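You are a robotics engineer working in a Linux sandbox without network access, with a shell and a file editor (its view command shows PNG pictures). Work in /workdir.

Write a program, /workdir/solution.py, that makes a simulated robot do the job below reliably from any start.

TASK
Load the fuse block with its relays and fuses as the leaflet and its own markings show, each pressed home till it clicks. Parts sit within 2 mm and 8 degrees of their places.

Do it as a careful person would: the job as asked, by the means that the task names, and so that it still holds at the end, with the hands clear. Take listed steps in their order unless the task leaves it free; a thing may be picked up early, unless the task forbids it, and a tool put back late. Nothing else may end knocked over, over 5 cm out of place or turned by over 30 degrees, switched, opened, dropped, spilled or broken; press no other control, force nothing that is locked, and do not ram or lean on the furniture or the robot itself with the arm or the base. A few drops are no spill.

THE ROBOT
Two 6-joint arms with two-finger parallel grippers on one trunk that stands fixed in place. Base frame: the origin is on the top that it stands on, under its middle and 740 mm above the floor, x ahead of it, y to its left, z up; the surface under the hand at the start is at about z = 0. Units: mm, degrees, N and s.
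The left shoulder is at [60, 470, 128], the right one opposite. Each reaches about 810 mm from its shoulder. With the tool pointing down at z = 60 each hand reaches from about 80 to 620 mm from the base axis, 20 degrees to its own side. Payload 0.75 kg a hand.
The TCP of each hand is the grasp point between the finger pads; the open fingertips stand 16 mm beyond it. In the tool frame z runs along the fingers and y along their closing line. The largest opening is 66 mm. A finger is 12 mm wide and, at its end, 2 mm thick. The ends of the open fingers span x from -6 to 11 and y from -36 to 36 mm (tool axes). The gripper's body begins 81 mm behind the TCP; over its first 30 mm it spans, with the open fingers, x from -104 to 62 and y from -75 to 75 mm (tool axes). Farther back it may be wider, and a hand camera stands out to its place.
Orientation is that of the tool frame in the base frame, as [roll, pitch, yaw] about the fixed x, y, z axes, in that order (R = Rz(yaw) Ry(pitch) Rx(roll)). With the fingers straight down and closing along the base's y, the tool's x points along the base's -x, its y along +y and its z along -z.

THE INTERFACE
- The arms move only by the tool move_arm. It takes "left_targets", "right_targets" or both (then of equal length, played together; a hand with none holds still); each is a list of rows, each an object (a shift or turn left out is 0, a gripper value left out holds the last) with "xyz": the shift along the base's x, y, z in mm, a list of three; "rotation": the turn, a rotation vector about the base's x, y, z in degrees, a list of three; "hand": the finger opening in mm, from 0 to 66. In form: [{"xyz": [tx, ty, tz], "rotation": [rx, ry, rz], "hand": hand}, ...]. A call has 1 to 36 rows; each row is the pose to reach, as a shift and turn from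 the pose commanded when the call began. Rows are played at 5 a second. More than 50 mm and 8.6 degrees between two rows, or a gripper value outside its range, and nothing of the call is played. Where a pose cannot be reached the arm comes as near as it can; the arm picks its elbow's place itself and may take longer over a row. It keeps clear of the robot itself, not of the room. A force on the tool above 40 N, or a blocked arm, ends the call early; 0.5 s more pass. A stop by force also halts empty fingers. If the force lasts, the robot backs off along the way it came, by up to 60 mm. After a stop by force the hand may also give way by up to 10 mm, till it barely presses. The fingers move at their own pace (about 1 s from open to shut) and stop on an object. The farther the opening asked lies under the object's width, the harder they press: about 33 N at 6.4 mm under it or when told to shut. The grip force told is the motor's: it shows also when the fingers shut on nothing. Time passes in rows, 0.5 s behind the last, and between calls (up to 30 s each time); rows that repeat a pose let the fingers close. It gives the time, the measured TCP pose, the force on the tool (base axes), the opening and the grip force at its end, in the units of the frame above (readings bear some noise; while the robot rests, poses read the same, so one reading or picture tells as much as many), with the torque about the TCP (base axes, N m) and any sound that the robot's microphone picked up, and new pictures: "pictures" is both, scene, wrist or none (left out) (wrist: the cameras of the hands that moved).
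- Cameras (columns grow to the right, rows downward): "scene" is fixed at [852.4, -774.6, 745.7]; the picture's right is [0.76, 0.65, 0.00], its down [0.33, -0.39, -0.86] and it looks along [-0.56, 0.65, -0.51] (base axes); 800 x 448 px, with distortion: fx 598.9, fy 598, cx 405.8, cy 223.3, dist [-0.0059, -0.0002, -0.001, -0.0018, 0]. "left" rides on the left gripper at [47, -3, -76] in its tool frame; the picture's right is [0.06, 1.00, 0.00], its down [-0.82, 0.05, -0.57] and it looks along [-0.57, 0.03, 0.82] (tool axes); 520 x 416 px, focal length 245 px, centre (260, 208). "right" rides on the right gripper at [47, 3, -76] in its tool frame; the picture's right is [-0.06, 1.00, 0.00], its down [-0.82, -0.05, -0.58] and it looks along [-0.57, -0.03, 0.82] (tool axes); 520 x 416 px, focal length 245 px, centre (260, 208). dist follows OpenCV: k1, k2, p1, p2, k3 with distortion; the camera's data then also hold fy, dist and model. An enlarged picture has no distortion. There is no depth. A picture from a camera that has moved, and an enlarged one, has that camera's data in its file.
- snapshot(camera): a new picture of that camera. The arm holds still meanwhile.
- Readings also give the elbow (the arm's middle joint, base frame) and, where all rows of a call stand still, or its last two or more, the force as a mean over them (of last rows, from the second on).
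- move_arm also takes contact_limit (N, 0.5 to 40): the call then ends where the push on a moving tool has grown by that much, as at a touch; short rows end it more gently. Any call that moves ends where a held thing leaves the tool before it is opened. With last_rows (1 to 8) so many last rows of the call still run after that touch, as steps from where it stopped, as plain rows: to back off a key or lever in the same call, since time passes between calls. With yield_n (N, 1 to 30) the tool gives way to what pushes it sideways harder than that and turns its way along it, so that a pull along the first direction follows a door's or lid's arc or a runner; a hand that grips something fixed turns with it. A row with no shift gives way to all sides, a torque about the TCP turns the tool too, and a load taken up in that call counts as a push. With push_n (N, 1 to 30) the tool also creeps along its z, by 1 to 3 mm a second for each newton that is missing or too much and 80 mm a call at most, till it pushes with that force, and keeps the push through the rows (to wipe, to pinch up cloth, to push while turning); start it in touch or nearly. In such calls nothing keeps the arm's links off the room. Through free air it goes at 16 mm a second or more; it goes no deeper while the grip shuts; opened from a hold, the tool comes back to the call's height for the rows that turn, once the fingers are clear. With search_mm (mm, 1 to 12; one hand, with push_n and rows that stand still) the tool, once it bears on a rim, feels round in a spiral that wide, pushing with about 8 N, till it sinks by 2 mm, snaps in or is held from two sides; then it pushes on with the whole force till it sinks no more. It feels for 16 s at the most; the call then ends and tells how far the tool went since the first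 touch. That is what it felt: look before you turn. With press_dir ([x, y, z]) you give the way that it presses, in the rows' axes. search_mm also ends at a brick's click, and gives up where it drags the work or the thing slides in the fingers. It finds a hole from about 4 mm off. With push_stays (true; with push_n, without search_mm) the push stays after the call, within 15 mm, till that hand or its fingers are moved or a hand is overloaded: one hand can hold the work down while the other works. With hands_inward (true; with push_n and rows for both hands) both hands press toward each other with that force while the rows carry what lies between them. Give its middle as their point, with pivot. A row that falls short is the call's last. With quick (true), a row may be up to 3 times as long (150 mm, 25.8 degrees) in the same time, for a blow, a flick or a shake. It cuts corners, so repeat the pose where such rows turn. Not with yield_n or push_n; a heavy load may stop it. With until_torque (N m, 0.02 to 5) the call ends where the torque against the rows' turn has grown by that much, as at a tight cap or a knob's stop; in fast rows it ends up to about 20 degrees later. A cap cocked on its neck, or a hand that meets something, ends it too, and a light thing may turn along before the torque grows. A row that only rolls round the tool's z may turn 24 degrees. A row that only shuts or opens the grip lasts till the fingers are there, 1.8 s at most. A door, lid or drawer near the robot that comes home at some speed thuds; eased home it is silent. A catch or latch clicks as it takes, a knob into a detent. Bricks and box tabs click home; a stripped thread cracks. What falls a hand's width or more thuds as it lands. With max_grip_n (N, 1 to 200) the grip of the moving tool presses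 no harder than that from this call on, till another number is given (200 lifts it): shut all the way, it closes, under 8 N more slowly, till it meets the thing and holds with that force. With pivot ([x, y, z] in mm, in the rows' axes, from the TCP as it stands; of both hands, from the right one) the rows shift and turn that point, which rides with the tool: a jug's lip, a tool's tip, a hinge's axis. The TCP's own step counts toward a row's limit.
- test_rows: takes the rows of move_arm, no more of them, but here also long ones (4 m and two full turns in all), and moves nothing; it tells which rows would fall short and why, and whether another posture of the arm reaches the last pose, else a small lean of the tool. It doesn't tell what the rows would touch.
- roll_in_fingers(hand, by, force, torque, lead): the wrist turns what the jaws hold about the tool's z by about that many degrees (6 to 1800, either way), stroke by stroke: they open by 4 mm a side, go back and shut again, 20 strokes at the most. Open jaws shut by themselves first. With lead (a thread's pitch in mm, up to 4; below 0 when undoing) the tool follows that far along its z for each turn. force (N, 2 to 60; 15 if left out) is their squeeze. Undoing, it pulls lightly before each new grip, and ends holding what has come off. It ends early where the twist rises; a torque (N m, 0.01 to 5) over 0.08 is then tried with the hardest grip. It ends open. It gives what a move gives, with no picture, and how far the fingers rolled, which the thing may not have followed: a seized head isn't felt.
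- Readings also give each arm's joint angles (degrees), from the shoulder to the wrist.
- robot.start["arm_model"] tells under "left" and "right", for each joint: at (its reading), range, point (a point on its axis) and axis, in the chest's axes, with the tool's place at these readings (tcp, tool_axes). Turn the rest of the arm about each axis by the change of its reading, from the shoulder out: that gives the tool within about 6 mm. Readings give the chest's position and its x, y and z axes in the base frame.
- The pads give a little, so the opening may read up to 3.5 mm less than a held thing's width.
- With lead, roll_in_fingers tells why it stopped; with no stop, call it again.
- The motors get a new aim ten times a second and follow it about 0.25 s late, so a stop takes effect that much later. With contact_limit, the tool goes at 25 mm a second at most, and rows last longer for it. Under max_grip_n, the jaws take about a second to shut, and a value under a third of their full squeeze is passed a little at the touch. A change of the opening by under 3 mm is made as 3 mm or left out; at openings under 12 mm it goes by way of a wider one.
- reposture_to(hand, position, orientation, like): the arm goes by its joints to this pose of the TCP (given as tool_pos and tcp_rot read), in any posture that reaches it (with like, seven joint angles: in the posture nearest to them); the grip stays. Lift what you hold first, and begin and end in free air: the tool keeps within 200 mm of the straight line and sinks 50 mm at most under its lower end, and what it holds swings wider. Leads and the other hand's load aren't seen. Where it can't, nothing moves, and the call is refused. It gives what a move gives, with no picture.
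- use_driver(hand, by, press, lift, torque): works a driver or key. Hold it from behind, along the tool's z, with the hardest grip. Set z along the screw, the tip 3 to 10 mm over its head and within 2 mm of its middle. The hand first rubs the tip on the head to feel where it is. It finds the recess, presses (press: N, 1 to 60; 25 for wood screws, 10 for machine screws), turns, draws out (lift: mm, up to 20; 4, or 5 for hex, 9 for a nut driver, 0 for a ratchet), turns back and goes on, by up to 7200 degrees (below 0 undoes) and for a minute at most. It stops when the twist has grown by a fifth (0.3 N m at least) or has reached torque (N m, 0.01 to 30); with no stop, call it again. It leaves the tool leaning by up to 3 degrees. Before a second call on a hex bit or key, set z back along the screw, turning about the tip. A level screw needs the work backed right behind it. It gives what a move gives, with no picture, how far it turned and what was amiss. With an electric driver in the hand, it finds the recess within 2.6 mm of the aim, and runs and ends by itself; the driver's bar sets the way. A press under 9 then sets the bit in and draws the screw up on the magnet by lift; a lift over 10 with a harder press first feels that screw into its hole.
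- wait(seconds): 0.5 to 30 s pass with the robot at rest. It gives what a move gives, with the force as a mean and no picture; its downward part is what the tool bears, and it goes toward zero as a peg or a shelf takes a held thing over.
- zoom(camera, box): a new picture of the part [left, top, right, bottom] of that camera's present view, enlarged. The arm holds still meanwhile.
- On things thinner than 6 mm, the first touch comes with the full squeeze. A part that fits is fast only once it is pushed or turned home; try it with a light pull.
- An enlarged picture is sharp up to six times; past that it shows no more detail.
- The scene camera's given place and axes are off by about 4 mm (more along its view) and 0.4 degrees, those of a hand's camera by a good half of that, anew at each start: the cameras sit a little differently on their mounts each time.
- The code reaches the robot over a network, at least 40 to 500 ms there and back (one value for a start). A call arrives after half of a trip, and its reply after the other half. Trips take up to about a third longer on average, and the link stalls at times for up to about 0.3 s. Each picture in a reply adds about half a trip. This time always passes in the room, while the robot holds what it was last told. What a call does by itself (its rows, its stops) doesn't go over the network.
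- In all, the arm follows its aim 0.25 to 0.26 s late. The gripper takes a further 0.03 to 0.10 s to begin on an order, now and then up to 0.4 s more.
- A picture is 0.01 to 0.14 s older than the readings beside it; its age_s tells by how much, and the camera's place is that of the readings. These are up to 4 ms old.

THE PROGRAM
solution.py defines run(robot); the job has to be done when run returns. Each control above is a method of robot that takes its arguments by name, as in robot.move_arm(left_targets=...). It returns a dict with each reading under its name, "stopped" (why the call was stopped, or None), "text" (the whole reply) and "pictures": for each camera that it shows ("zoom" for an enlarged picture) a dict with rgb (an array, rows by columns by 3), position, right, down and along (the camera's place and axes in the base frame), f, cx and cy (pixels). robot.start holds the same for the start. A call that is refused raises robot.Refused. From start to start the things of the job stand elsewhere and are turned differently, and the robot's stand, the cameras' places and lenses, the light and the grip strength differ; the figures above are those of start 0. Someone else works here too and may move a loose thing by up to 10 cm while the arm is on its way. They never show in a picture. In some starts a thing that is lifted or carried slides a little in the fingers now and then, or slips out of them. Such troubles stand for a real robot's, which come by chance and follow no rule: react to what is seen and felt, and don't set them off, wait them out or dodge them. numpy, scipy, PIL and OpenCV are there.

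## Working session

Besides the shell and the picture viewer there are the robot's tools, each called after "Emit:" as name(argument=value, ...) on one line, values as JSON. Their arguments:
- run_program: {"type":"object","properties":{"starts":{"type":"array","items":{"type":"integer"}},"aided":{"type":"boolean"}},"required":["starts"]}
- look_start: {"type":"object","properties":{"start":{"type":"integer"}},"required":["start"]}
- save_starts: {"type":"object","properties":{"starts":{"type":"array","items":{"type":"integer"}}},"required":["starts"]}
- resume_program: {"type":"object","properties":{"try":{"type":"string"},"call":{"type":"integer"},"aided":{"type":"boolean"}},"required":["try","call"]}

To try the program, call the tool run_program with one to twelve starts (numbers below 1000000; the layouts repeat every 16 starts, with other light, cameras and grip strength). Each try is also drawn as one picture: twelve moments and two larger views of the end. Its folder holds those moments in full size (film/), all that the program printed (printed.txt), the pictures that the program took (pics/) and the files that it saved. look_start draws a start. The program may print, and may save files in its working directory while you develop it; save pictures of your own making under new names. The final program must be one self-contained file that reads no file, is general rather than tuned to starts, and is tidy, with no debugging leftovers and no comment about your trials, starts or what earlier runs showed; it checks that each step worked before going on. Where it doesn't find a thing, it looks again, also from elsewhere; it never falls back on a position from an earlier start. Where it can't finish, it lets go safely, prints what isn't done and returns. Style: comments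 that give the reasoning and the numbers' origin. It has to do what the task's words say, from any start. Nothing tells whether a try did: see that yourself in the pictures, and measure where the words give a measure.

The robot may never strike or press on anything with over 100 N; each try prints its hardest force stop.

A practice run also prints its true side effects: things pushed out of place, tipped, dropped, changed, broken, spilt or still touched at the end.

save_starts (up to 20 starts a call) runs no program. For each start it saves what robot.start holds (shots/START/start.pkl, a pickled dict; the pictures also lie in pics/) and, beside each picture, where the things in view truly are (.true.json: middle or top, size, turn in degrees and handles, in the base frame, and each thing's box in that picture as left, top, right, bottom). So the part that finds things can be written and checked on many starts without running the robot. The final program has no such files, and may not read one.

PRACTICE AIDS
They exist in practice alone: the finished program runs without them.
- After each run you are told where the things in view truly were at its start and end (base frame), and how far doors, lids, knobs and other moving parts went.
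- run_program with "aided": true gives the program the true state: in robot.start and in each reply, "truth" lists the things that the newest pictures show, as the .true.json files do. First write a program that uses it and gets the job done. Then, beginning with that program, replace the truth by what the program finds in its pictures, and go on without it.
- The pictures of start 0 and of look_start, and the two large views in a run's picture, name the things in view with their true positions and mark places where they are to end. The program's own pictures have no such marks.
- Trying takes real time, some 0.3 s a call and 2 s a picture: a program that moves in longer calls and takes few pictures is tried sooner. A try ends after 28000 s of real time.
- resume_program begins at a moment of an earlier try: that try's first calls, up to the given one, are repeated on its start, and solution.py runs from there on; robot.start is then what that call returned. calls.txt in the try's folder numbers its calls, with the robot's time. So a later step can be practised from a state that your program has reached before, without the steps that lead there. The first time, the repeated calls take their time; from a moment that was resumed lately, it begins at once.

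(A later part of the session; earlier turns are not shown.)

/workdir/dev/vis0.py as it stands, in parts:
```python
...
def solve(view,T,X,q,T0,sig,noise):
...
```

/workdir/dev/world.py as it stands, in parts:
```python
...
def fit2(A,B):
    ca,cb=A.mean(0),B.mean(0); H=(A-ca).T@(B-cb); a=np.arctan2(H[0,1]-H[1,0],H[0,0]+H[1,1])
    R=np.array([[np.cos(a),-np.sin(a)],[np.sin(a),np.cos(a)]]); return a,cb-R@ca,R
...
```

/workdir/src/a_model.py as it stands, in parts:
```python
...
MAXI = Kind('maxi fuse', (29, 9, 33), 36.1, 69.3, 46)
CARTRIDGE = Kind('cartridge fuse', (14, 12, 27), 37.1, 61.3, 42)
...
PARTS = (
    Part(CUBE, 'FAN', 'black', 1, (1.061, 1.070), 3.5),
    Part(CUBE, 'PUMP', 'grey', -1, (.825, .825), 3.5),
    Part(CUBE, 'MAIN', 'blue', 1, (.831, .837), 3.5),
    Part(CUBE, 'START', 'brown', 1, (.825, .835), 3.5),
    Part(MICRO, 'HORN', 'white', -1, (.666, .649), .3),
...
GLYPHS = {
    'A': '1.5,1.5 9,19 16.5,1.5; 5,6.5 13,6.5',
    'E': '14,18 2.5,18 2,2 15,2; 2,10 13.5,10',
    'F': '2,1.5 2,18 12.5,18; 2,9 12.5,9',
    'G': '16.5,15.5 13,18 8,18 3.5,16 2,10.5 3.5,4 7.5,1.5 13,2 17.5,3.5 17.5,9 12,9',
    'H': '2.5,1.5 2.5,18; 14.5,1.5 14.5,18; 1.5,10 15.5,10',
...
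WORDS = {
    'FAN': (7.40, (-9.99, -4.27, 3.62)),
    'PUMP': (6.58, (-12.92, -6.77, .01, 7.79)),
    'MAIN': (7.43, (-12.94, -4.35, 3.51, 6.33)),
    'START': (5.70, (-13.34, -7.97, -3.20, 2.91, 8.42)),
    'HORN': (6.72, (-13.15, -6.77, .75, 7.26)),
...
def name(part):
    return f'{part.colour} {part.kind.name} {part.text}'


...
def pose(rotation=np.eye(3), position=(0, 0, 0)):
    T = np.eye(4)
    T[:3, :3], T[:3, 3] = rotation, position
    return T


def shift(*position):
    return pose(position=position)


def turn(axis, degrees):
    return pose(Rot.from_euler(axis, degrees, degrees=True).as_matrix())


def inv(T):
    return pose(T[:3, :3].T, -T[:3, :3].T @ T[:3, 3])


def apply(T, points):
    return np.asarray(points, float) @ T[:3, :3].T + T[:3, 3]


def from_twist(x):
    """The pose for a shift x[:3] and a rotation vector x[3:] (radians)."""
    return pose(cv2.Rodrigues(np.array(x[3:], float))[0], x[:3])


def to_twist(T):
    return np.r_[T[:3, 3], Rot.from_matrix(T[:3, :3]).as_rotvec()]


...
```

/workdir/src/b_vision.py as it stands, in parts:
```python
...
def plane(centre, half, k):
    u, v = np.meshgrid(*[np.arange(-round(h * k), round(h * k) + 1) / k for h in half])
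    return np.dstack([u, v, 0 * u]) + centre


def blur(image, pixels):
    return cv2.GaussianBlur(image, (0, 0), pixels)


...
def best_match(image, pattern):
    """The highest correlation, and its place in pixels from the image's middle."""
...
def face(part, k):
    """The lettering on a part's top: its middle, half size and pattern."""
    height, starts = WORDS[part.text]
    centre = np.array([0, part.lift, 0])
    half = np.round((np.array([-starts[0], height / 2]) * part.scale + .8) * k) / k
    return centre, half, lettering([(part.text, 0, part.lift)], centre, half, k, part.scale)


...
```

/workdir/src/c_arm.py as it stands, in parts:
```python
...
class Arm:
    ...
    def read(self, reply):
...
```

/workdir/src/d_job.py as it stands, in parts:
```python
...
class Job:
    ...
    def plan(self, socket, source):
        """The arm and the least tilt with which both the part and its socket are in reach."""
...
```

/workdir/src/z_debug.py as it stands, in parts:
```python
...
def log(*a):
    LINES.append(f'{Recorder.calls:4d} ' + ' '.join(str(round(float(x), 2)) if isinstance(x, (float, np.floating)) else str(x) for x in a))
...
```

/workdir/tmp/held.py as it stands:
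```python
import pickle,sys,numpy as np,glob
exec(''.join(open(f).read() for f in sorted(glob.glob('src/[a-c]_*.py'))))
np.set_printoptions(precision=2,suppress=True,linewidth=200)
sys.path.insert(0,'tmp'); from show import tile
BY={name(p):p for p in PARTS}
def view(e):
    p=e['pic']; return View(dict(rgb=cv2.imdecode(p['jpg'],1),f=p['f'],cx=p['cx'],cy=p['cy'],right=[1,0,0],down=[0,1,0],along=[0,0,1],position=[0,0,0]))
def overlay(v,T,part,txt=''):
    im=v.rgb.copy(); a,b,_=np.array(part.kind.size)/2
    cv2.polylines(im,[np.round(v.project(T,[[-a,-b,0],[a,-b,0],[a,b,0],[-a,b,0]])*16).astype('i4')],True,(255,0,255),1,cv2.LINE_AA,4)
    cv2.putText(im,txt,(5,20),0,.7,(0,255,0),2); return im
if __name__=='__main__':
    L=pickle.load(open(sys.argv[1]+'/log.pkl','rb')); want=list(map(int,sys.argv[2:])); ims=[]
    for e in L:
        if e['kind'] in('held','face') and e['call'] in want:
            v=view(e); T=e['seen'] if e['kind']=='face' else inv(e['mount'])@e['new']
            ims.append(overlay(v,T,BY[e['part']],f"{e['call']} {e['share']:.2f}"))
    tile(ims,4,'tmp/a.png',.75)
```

View /workdir/tmp/a.png

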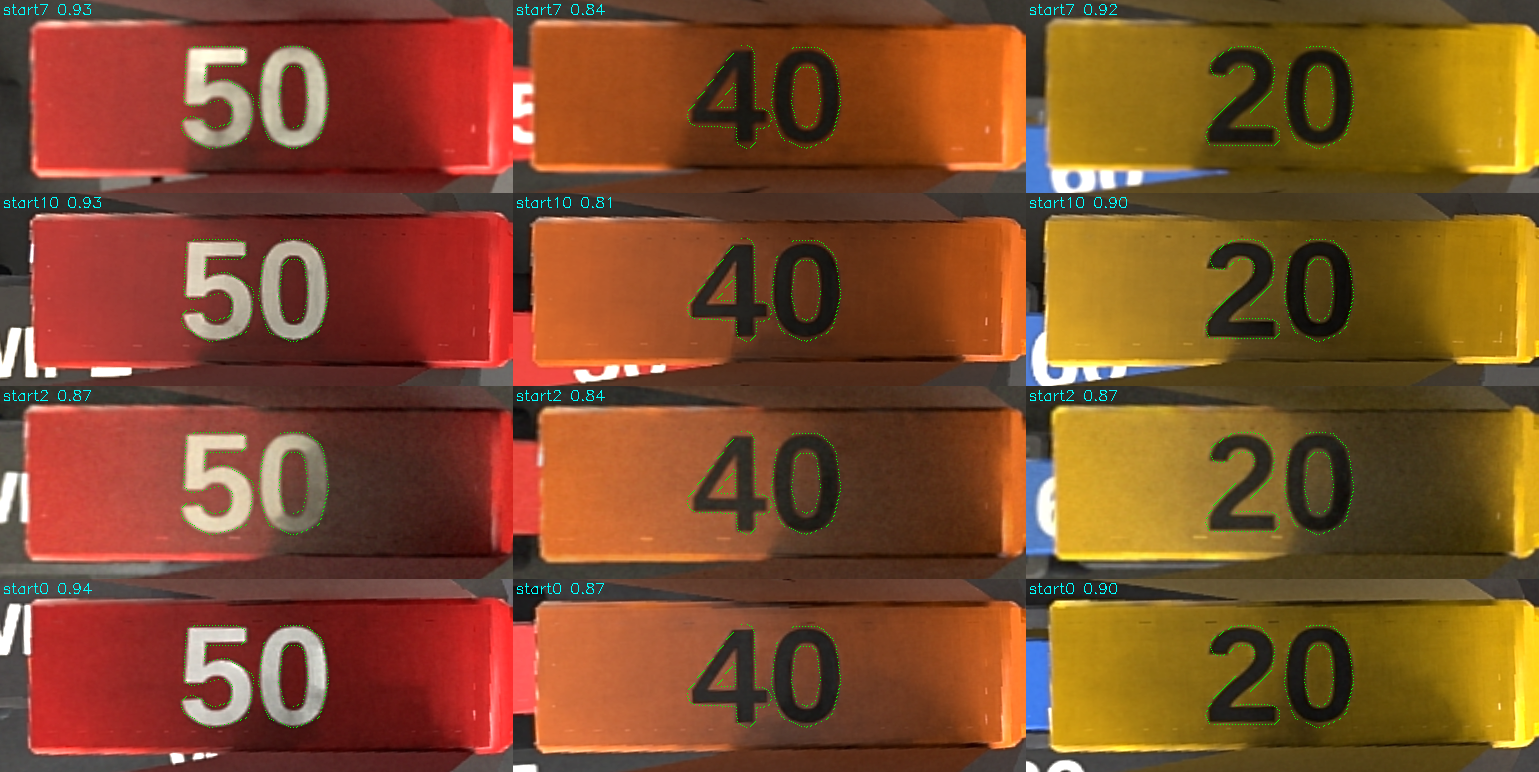

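```bash
cd /workdir && cat > tmp/evalheld.py <<'E'
exec(open('tmp/held.py').read().split("if __name__")[0])
from collections import defaultdict
import os
def load(runs):
    out=[]
    for run in runs:
        L=pickle.load(open(run+'/log.pkl','rb')); face_=None
        for e in L:
            if e['kind']=='face': face_=e
            if e['kind']=='held' and face_ is not None:
                if face_['part']==e['part'] and e['share']>.6: out.append((run,BY[e['part']],view(face_),face_['seen'],view(e),e['mount'],e['hold']))
                face_=None
    return out
def evaluate(D,fit,verbose=True):
    R=defaultdict(list)
    for run,part,v0,T0,v1,mount,hold in D:
        part=BY[name(part)]
        # same free parameters for the open-finger picture, so that scale errors cancel
        A,s0=fit(v0,T0,part,(6,3,6,.4,8,.4),2)
        guess=pose((turn('z', 0 if hold[1, 1] < 0 else 180) @ turn('x', 180))[:3, :3], hold[:3, 3]); guess = guess @ turn('y', np.degrees(to_twist(inv(guess) @ hold)[4]))
        B,s1=fit(v1,inv(mount)@guess,part,(6,3,6,.4,8,.4),7)
        d=inv(A)@B; sg=np.sign(inv(A)[0,3]); tip=apply(d,(0,0,-part.kind.size[2]))
        R[name(part)].append([d[2,3],np.degrees(to_twist(d)[4])*sg,tip[0]*sg,s0,s1])
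    tot=[]
    for p in PARTS:
        r=np.array(R[name(p)])
        if not len(r): continue
        tot+=list(r[:,2])
        if verbose: print(name(p).ljust(25),'z,swing,tip',np.median(r[:,:3],0),'tips',r[:,2].round(1),'share',r[:,3].min().round(2),r[:,4].min().round(2))
    print('median |tip|',np.median(np.abs(tot)).round(2),'90%',np.percentile(np.abs(tot),90).round(2))
if __name__=='__main__':
    evaluate(load(sys.argv[1:]),fit_face)
E
time python tmp/evalheld.py runs/010_start4 runs/013_*
```

```text
black cube relay FAN      z,swing,tip [ 0.24 -0.15  0.27] tips [-0.1  1.7  0.5  0.2  0.1  1.3  0.3] share 0.94 0.93
grey cube relay PUMP      z,swing,tip [ 0.4   0.07 -0.12] tips [-0.5  0.4 -0.  -0.1 -0.5] share 0.89 0.93
blue cube relay MAIN      z,swing,tip [ 0.53 -0.12  0.24] tips [ 0.6  0.5 -0.4  0.2 -0.1] share 0.93 0.93
brown cube relay START    z,swing,tip [ 0.16  0.14 -0.3 ] tips [-0.2 -0.3 -0.7 -0.7 -0.1] share 0.96 0.95
white micro relay HORN    z,swing,tip [0.31 0.01 0.02] tips [ 0.8  0.  -0.8  0.1 -1.   1.2 -0.3] share 0.93 0.91
green micro relay FOG     z,swing,tip [ 0.48  0.53 -0.25] tips [-1.3 -0.2  0.2 -0.2 -0.4  0.2 -0.6] share 0.96 0.95
black micro relay WIPE    z,swing,tip [ 0.58  0.1  -0.17] tips [-0.2  1.2 -0.1  0.4 -4.9 -0.9] share 0.96 0.26
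yellow maxi fuse 20       z,swing,tip [ 2.   -3.72  2.98] tips [4.  3.8 3.  0.  3.5 2.9 2.4] share 0.95 0.87
orange maxi fuse 40       z,swing,tip [ 3.3  -4.89  4.48] tips [ 5.1  3.4  5.3 -0.6  5.1  3.9] share 0.91 0.79
red maxi fuse 50          z,swing,tip [-0.26  1.5  -1.33] tips [-1.3 -1.2 -1.7 -0.1 -0.7 -2.3 -1.4] share 0.95 0.87
blue maxi fuse 60         z,swing,tip [ 0.03  0.91 -0.05] tips [ 0.1 -1.4 -1.  -0.1 -0.  -1.3  0.5] share 0.94 0.88
blue cartridge fuse 20    z,swing,tip [-0.16  0.74 -0.78] tips [-0.5 -0.2 -1.  -1.3 -0.8 -0.2 -0.8] share 0.95 0.93
pink cartridge fuse 30    z,swing,tip [ 1.62 -2.69  2.07] tips [ 2.4  1.6  1.1  1.4  2.8  2.2 -0.   0.5  2.7  2.3  2.3  1.6  2.3  2. ] share 0.92 0.86
green cartridge fuse 40   z,swing,tip [-0.02  0.84 -0.9 ] tips [-0.8 -0.7 -0.9 -1.  -1.5] share 0.92 0.88
red cartridge fuse 50     z,swing,tip [-0.19  0.68 -0.61] tips [-0.6 -0.4 -0.6 -0.8 -1.1 -1.  -0.1] share 0.95 0.91
yellow cartridge fuse 60  z,swing,tip [ 1.04 -1.61  1.11] tips [ 2.9  1.  -0.   1.3  2.8  0.5] share 0.92 0.88
median |tip| 0.8 90% 2.87
real	0m6.250s
user	0m5.962s
sys	0m0.498s
```

```bash
cd /workdir && cat > tmp/fit2.py <<'E'
exec(open('tmp/evalheld.py').read().split("if __name__=='__main__':\n    evaluate")[0])
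import itertools
def lettering2(labels, centre, half, k, scale, weight):
    size, fine = [2 * round(h * k) + 1 for h in half], 9
    image = np.zeros((size[1] * fine, size[0] * fine), 'u1')
    for text, u, v in labels:
        height, starts = WORDS[text]
        width = max(1, round(weight*height / 5 * scale[1] * k * fine) - 1)
        for letter, start in zip(text, starts):
            for stroke in GLYPHS[letter].split(';'):
                P = np.array([p.split(',') for p in stroke.split()], float) * height / 20
                P = (P + [start, -height / 2]) * scale + [u - centre[0], v - centre[1]]
                P = (P * k + np.array(size) / 2) * fine - .5
                cv2.polylines(image, [np.round(P * 16).astype('i4')], False, 255, width, cv2.LINE_AA, 4)
    return cv2.resize(image.astype('f4') / 255, size, interpolation=cv2.INTER_AREA)
def make(mode,wd,wl,disc,fin,local):
  def fit(view, T, part, spread, reach):
    k, prior, spread = 6, T, np.r_[spread[:3], np.radians(spread[3:])]
    centre, half, _ = face(part, k); ink=lettering2([(part.text,0,part.lift)],centre,half,k,part.scale,wd if part.ink<0 else wl)
    chan=view.grey if mode=='grey' else (view.rgb.max(2) if part.ink<0 else view.rgb.min(2)).astype('f4')
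    K=cv2.getStructuringElement(cv2.MORPH_ELLIPSE,(round(disc*k)|1,)*2)
    def inked(T,half):
        I=view.plan(T,centre,half+2,k,chan); I=blur(I,.6)
        if not disc: f=part.ink*I/50
        elif part.ink<0: f=1-I/(cv2.morphologyEx(I,cv2.MORPH_CLOSE,K)+2)
        else:
            top=blur(cv2.dilate(I,cv2.getStructuringElement(cv2.MORPH_ELLIPSE,(round(3.5*k)|1,)*2)),.5*k); f=(I-cv2.morphologyEx(I,cv2.MORPH_OPEN,K))/(top+5) if local else (I-cv2.morphologyEx(I,cv2.MORPH_OPEN,K))/50
        return f[2*k:-2*k,2*k:-2*k]
    pattern, best = blur(ink, .4 * k), (0, T)
    sight = inv(T)[:3, 3] / np.linalg.norm(T[:3, 3])
    for nearer in (0, -reach / 2, reach / 2):
        trial = T @ shift(*sight * nearer)
        score, at = best_match(inked(trial, half + reach), pattern)
        if score > best[0]: best = (score, trial @ shift(*at / k, 0))
    T, X = best[1], plane(centre, half, k).reshape(-1, 3)
    for soft in (.7, .7, .5, .5, .4, .4) + (fin,) * 8:
        pattern = blur(ink, soft * k)
        image = blur(inked(T,half), (soft - .08) * k)
        mean, level = blur(pattern, 2.5 * k), blur(image, 2.5 * k)
        gain = (blur(pattern * image, 2.5 * k) - mean * level) / (blur(pattern ** 2, 2.5 * k) - mean ** 2 + 1e-4)
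        gain = np.maximum(gain, .02)
        miss = (level + gain * (pattern - mean) - image).ravel()
        slope = np.stack([(g * gain).ravel() for g in np.gradient(pattern, 1 / k)[::-1]], 1)
        ray = X - inv(T)[:3, 3]
        slope = np.c_[slope, -(slope * ray[:, :2]).sum(1) / ray[:, 2]]
        J = np.c_[slope, np.cross(X, slope)]
        noise = 25 * miss.var() + 1e-7
        T = T @ from_twist(np.linalg.solve(J.T @ J / noise + np.diag(spread ** -2.), J.T @ miss / noise - to_twist(inv(prior) @ T) / spread ** 2))
    return T, 1 - miss.var() / ((image - level).var() + 1e-7)
  return fit
if __name__=='__main__':
    D=load(sys.argv[1:]); D=[d for d in D if d[1].kind in(MAXI,CARTRIDGE)]
    for a in [('grey',1,1,0,.3,0),('rgb',1,1,0,.3,0),('rgb',.8,1,0,.3,0),('rgb',.8,1,0,.2,0),('rgb',1,1,2.4,.3,0),('rgb',.8,1,2.4,.3,0),('rgb',.8,1,2.4,.3,1),('rgb',.8,1,2.4,.2,1),('rgb',.8,.9,2.,.2,1),('grey',.8,1,2.4,.2,1)]:
        print(a,end=' '); evaluate(D,make(*a),False)
E
time python tmp/fit2.py runs/010_start4 runs/013_*
```

```text
('grey', 1, 1, 0, 0.3, 0) median |tip| 1.22 90% 3.4
('rgb', 1, 1, 0, 0.3, 0) median |tip| 0.95 90% 3.33
('rgb', 0.8, 1, 0, 0.3, 0) median |tip| 0.87 90% 2.58
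('rgb', 0.8, 1, 0, 0.2, 0) median |tip| 0.67 90% 1.84
('rgb', 1, 1, 2.4, 0.3, 0) median |tip| 0.4 90% 1.01
('rgb', 0.8, 1, 2.4, 0.3, 0) median |tip| 0.38 90% 0.87
('rgb', 0.8, 1, 2.4, 0.3, 1) median |tip| 0.36 90% 0.96
('rgb', 0.8, 1, 2.4, 0.2, 1) median |tip| 0.33 90% 0.82
('rgb', 0.8, 0.9, 2.0, 0.2, 1) median |tip| 0.31 90% 0.8
('grey', 0.8, 1, 2.4, 0.2, 1) median |tip| 0.33 90% 0.94
real	0m41.967s
user	0m41.818s
sys	0m0.380s
```

```bash
cd /workdir && python - <<'E'
s=open('tmp/fit2.py').read()
s=s[:s.index("if __name__=='__main__':\n    D=")]+'''
D=load(sys.argv[1:])
for a in [('rgb',.9,.9,2.4,.25,0),('grey',.9,.9,2.4,.25,0),('rgb',1,1,2.4,.25,0)]:
    print(a,end=' '); evaluate(D,make(*a),False)
evaluate(D,make('rgb',.9,.9,2.4,.25,0))
'''
open('tmp/fit3.py','w').write(s)
E
time python tmp/fit3.py runs/010_start4 runs/013_*
```

```text
('rgb', 0.9, 0.9, 2.4, 0.25, 0) median |tip| 0.36 90% 0.9
('grey', 0.9, 0.9, 2.4, 0.25, 0) median |tip| 0.35 90% 0.95
('rgb', 1, 1, 2.4, 0.25, 0) median |tip| 0.38 90% 0.93
black cube relay FAN      z,swing,tip [ 0.24 -0.06  0.24] tips [-0.2  1.6  0.5  0.1  0.2  1.4  0.2] share 0.88 0.87
grey cube relay PUMP      z,swing,tip [ 0.31  0.13 -0.38] tips [-0.5  0.  -0.1 -0.5 -0.4] share 0.94 0.94
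blue cube relay MAIN      z,swing,tip [ 0.54 -0.03  0.02] tips [ 0.7  0.5 -0.3  0.  -0.1] share 0.88 0.88
brown cube relay START    z,swing,tip [ 0.19  0.11 -0.14] tips [-0.1 -0.1 -0.7 -0.7  0. ] share 0.95 0.94
white micro relay HORN    z,swing,tip [ 0.21  0.23 -0.33] tips [ 0.  -0.3 -0.6  0.1 -0.7  0.5 -0.6] share 0.95 0.95
green micro relay FOG     z,swing,tip [ 0.51  0.46 -0.06] tips [-0.9  0.4  0.1 -0.1 -0.3  0.1 -0.3] share 0.97 0.97
black micro relay WIPE    z,swing,tip [ 0.6   0.06 -0.17] tips [-0.2  1.2 -0.1  0.5 -3.7 -0.7] share 0.95 0.26
yellow maxi fuse 20       z,swing,tip [ 0.32 -0.57  0.55] tips [ 0.6  0.9  0.3 -0.3  0.4  0.5  1.4] share 0.96 0.94
orange maxi fuse 40       z,swing,tip [ 1.15 -0.91  0.74] tips [ 0.9  0.9  0.6 -0.3  1.5  0.5] share 0.92 0.92
red maxi fuse 50          z,swing,tip [ 0.31  0.41 -0.4 ] tips [-0.4 -0.4 -0.6 -0.1  0.2 -0.9 -0.5] share 0.96 0.92
blue maxi fuse 60         z,swing,tip [ 0.16  0.47 -0.24] tips [ 0.4 -0.5 -0.2 -0.2  0.8 -0.3  0.8] share 0.96 0.92
blue cartridge fuse 20    z,swing,tip [ 0.19  0.47 -0.43] tips [-0.4  0.1 -0.6 -0.9 -0.   0.  -0.4] share 0.96 0.93
pink cartridge fuse 30    z,swing,tip [ 0.49 -0.22  0.13] tips [ 0.1 -0.1 -0.1  0.1  0.4  0.1 -0.3  0.2  0.5  0.5  0.3 -0.3  0.1  0.2] share 0.94 0.93
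green cartridge fuse 40   z,swing,tip [ 0.35  0.13 -0.24] tips [-0.2  0.3 -0.2 -0.7 -0.6] share 0.94 0.91
red cartridge fuse 50     z,swing,tip [ 0.06  0.28 -0.26] tips [-0.3 -0.2 -0.1 -0.7 -0.3 -0.3  0.4] share 0.96 0.94
yellow cartridge fuse 60  z,swing,tip [ 0.43 -0.54  0.36] tips [ 1.3  0.4 -0.6  0.   1.   0.3] share 0.95 0.94
median |tip| 0.36 90% 0.9
real	0m34.234s
user	0m34.059s
sys	0m0.368s
```

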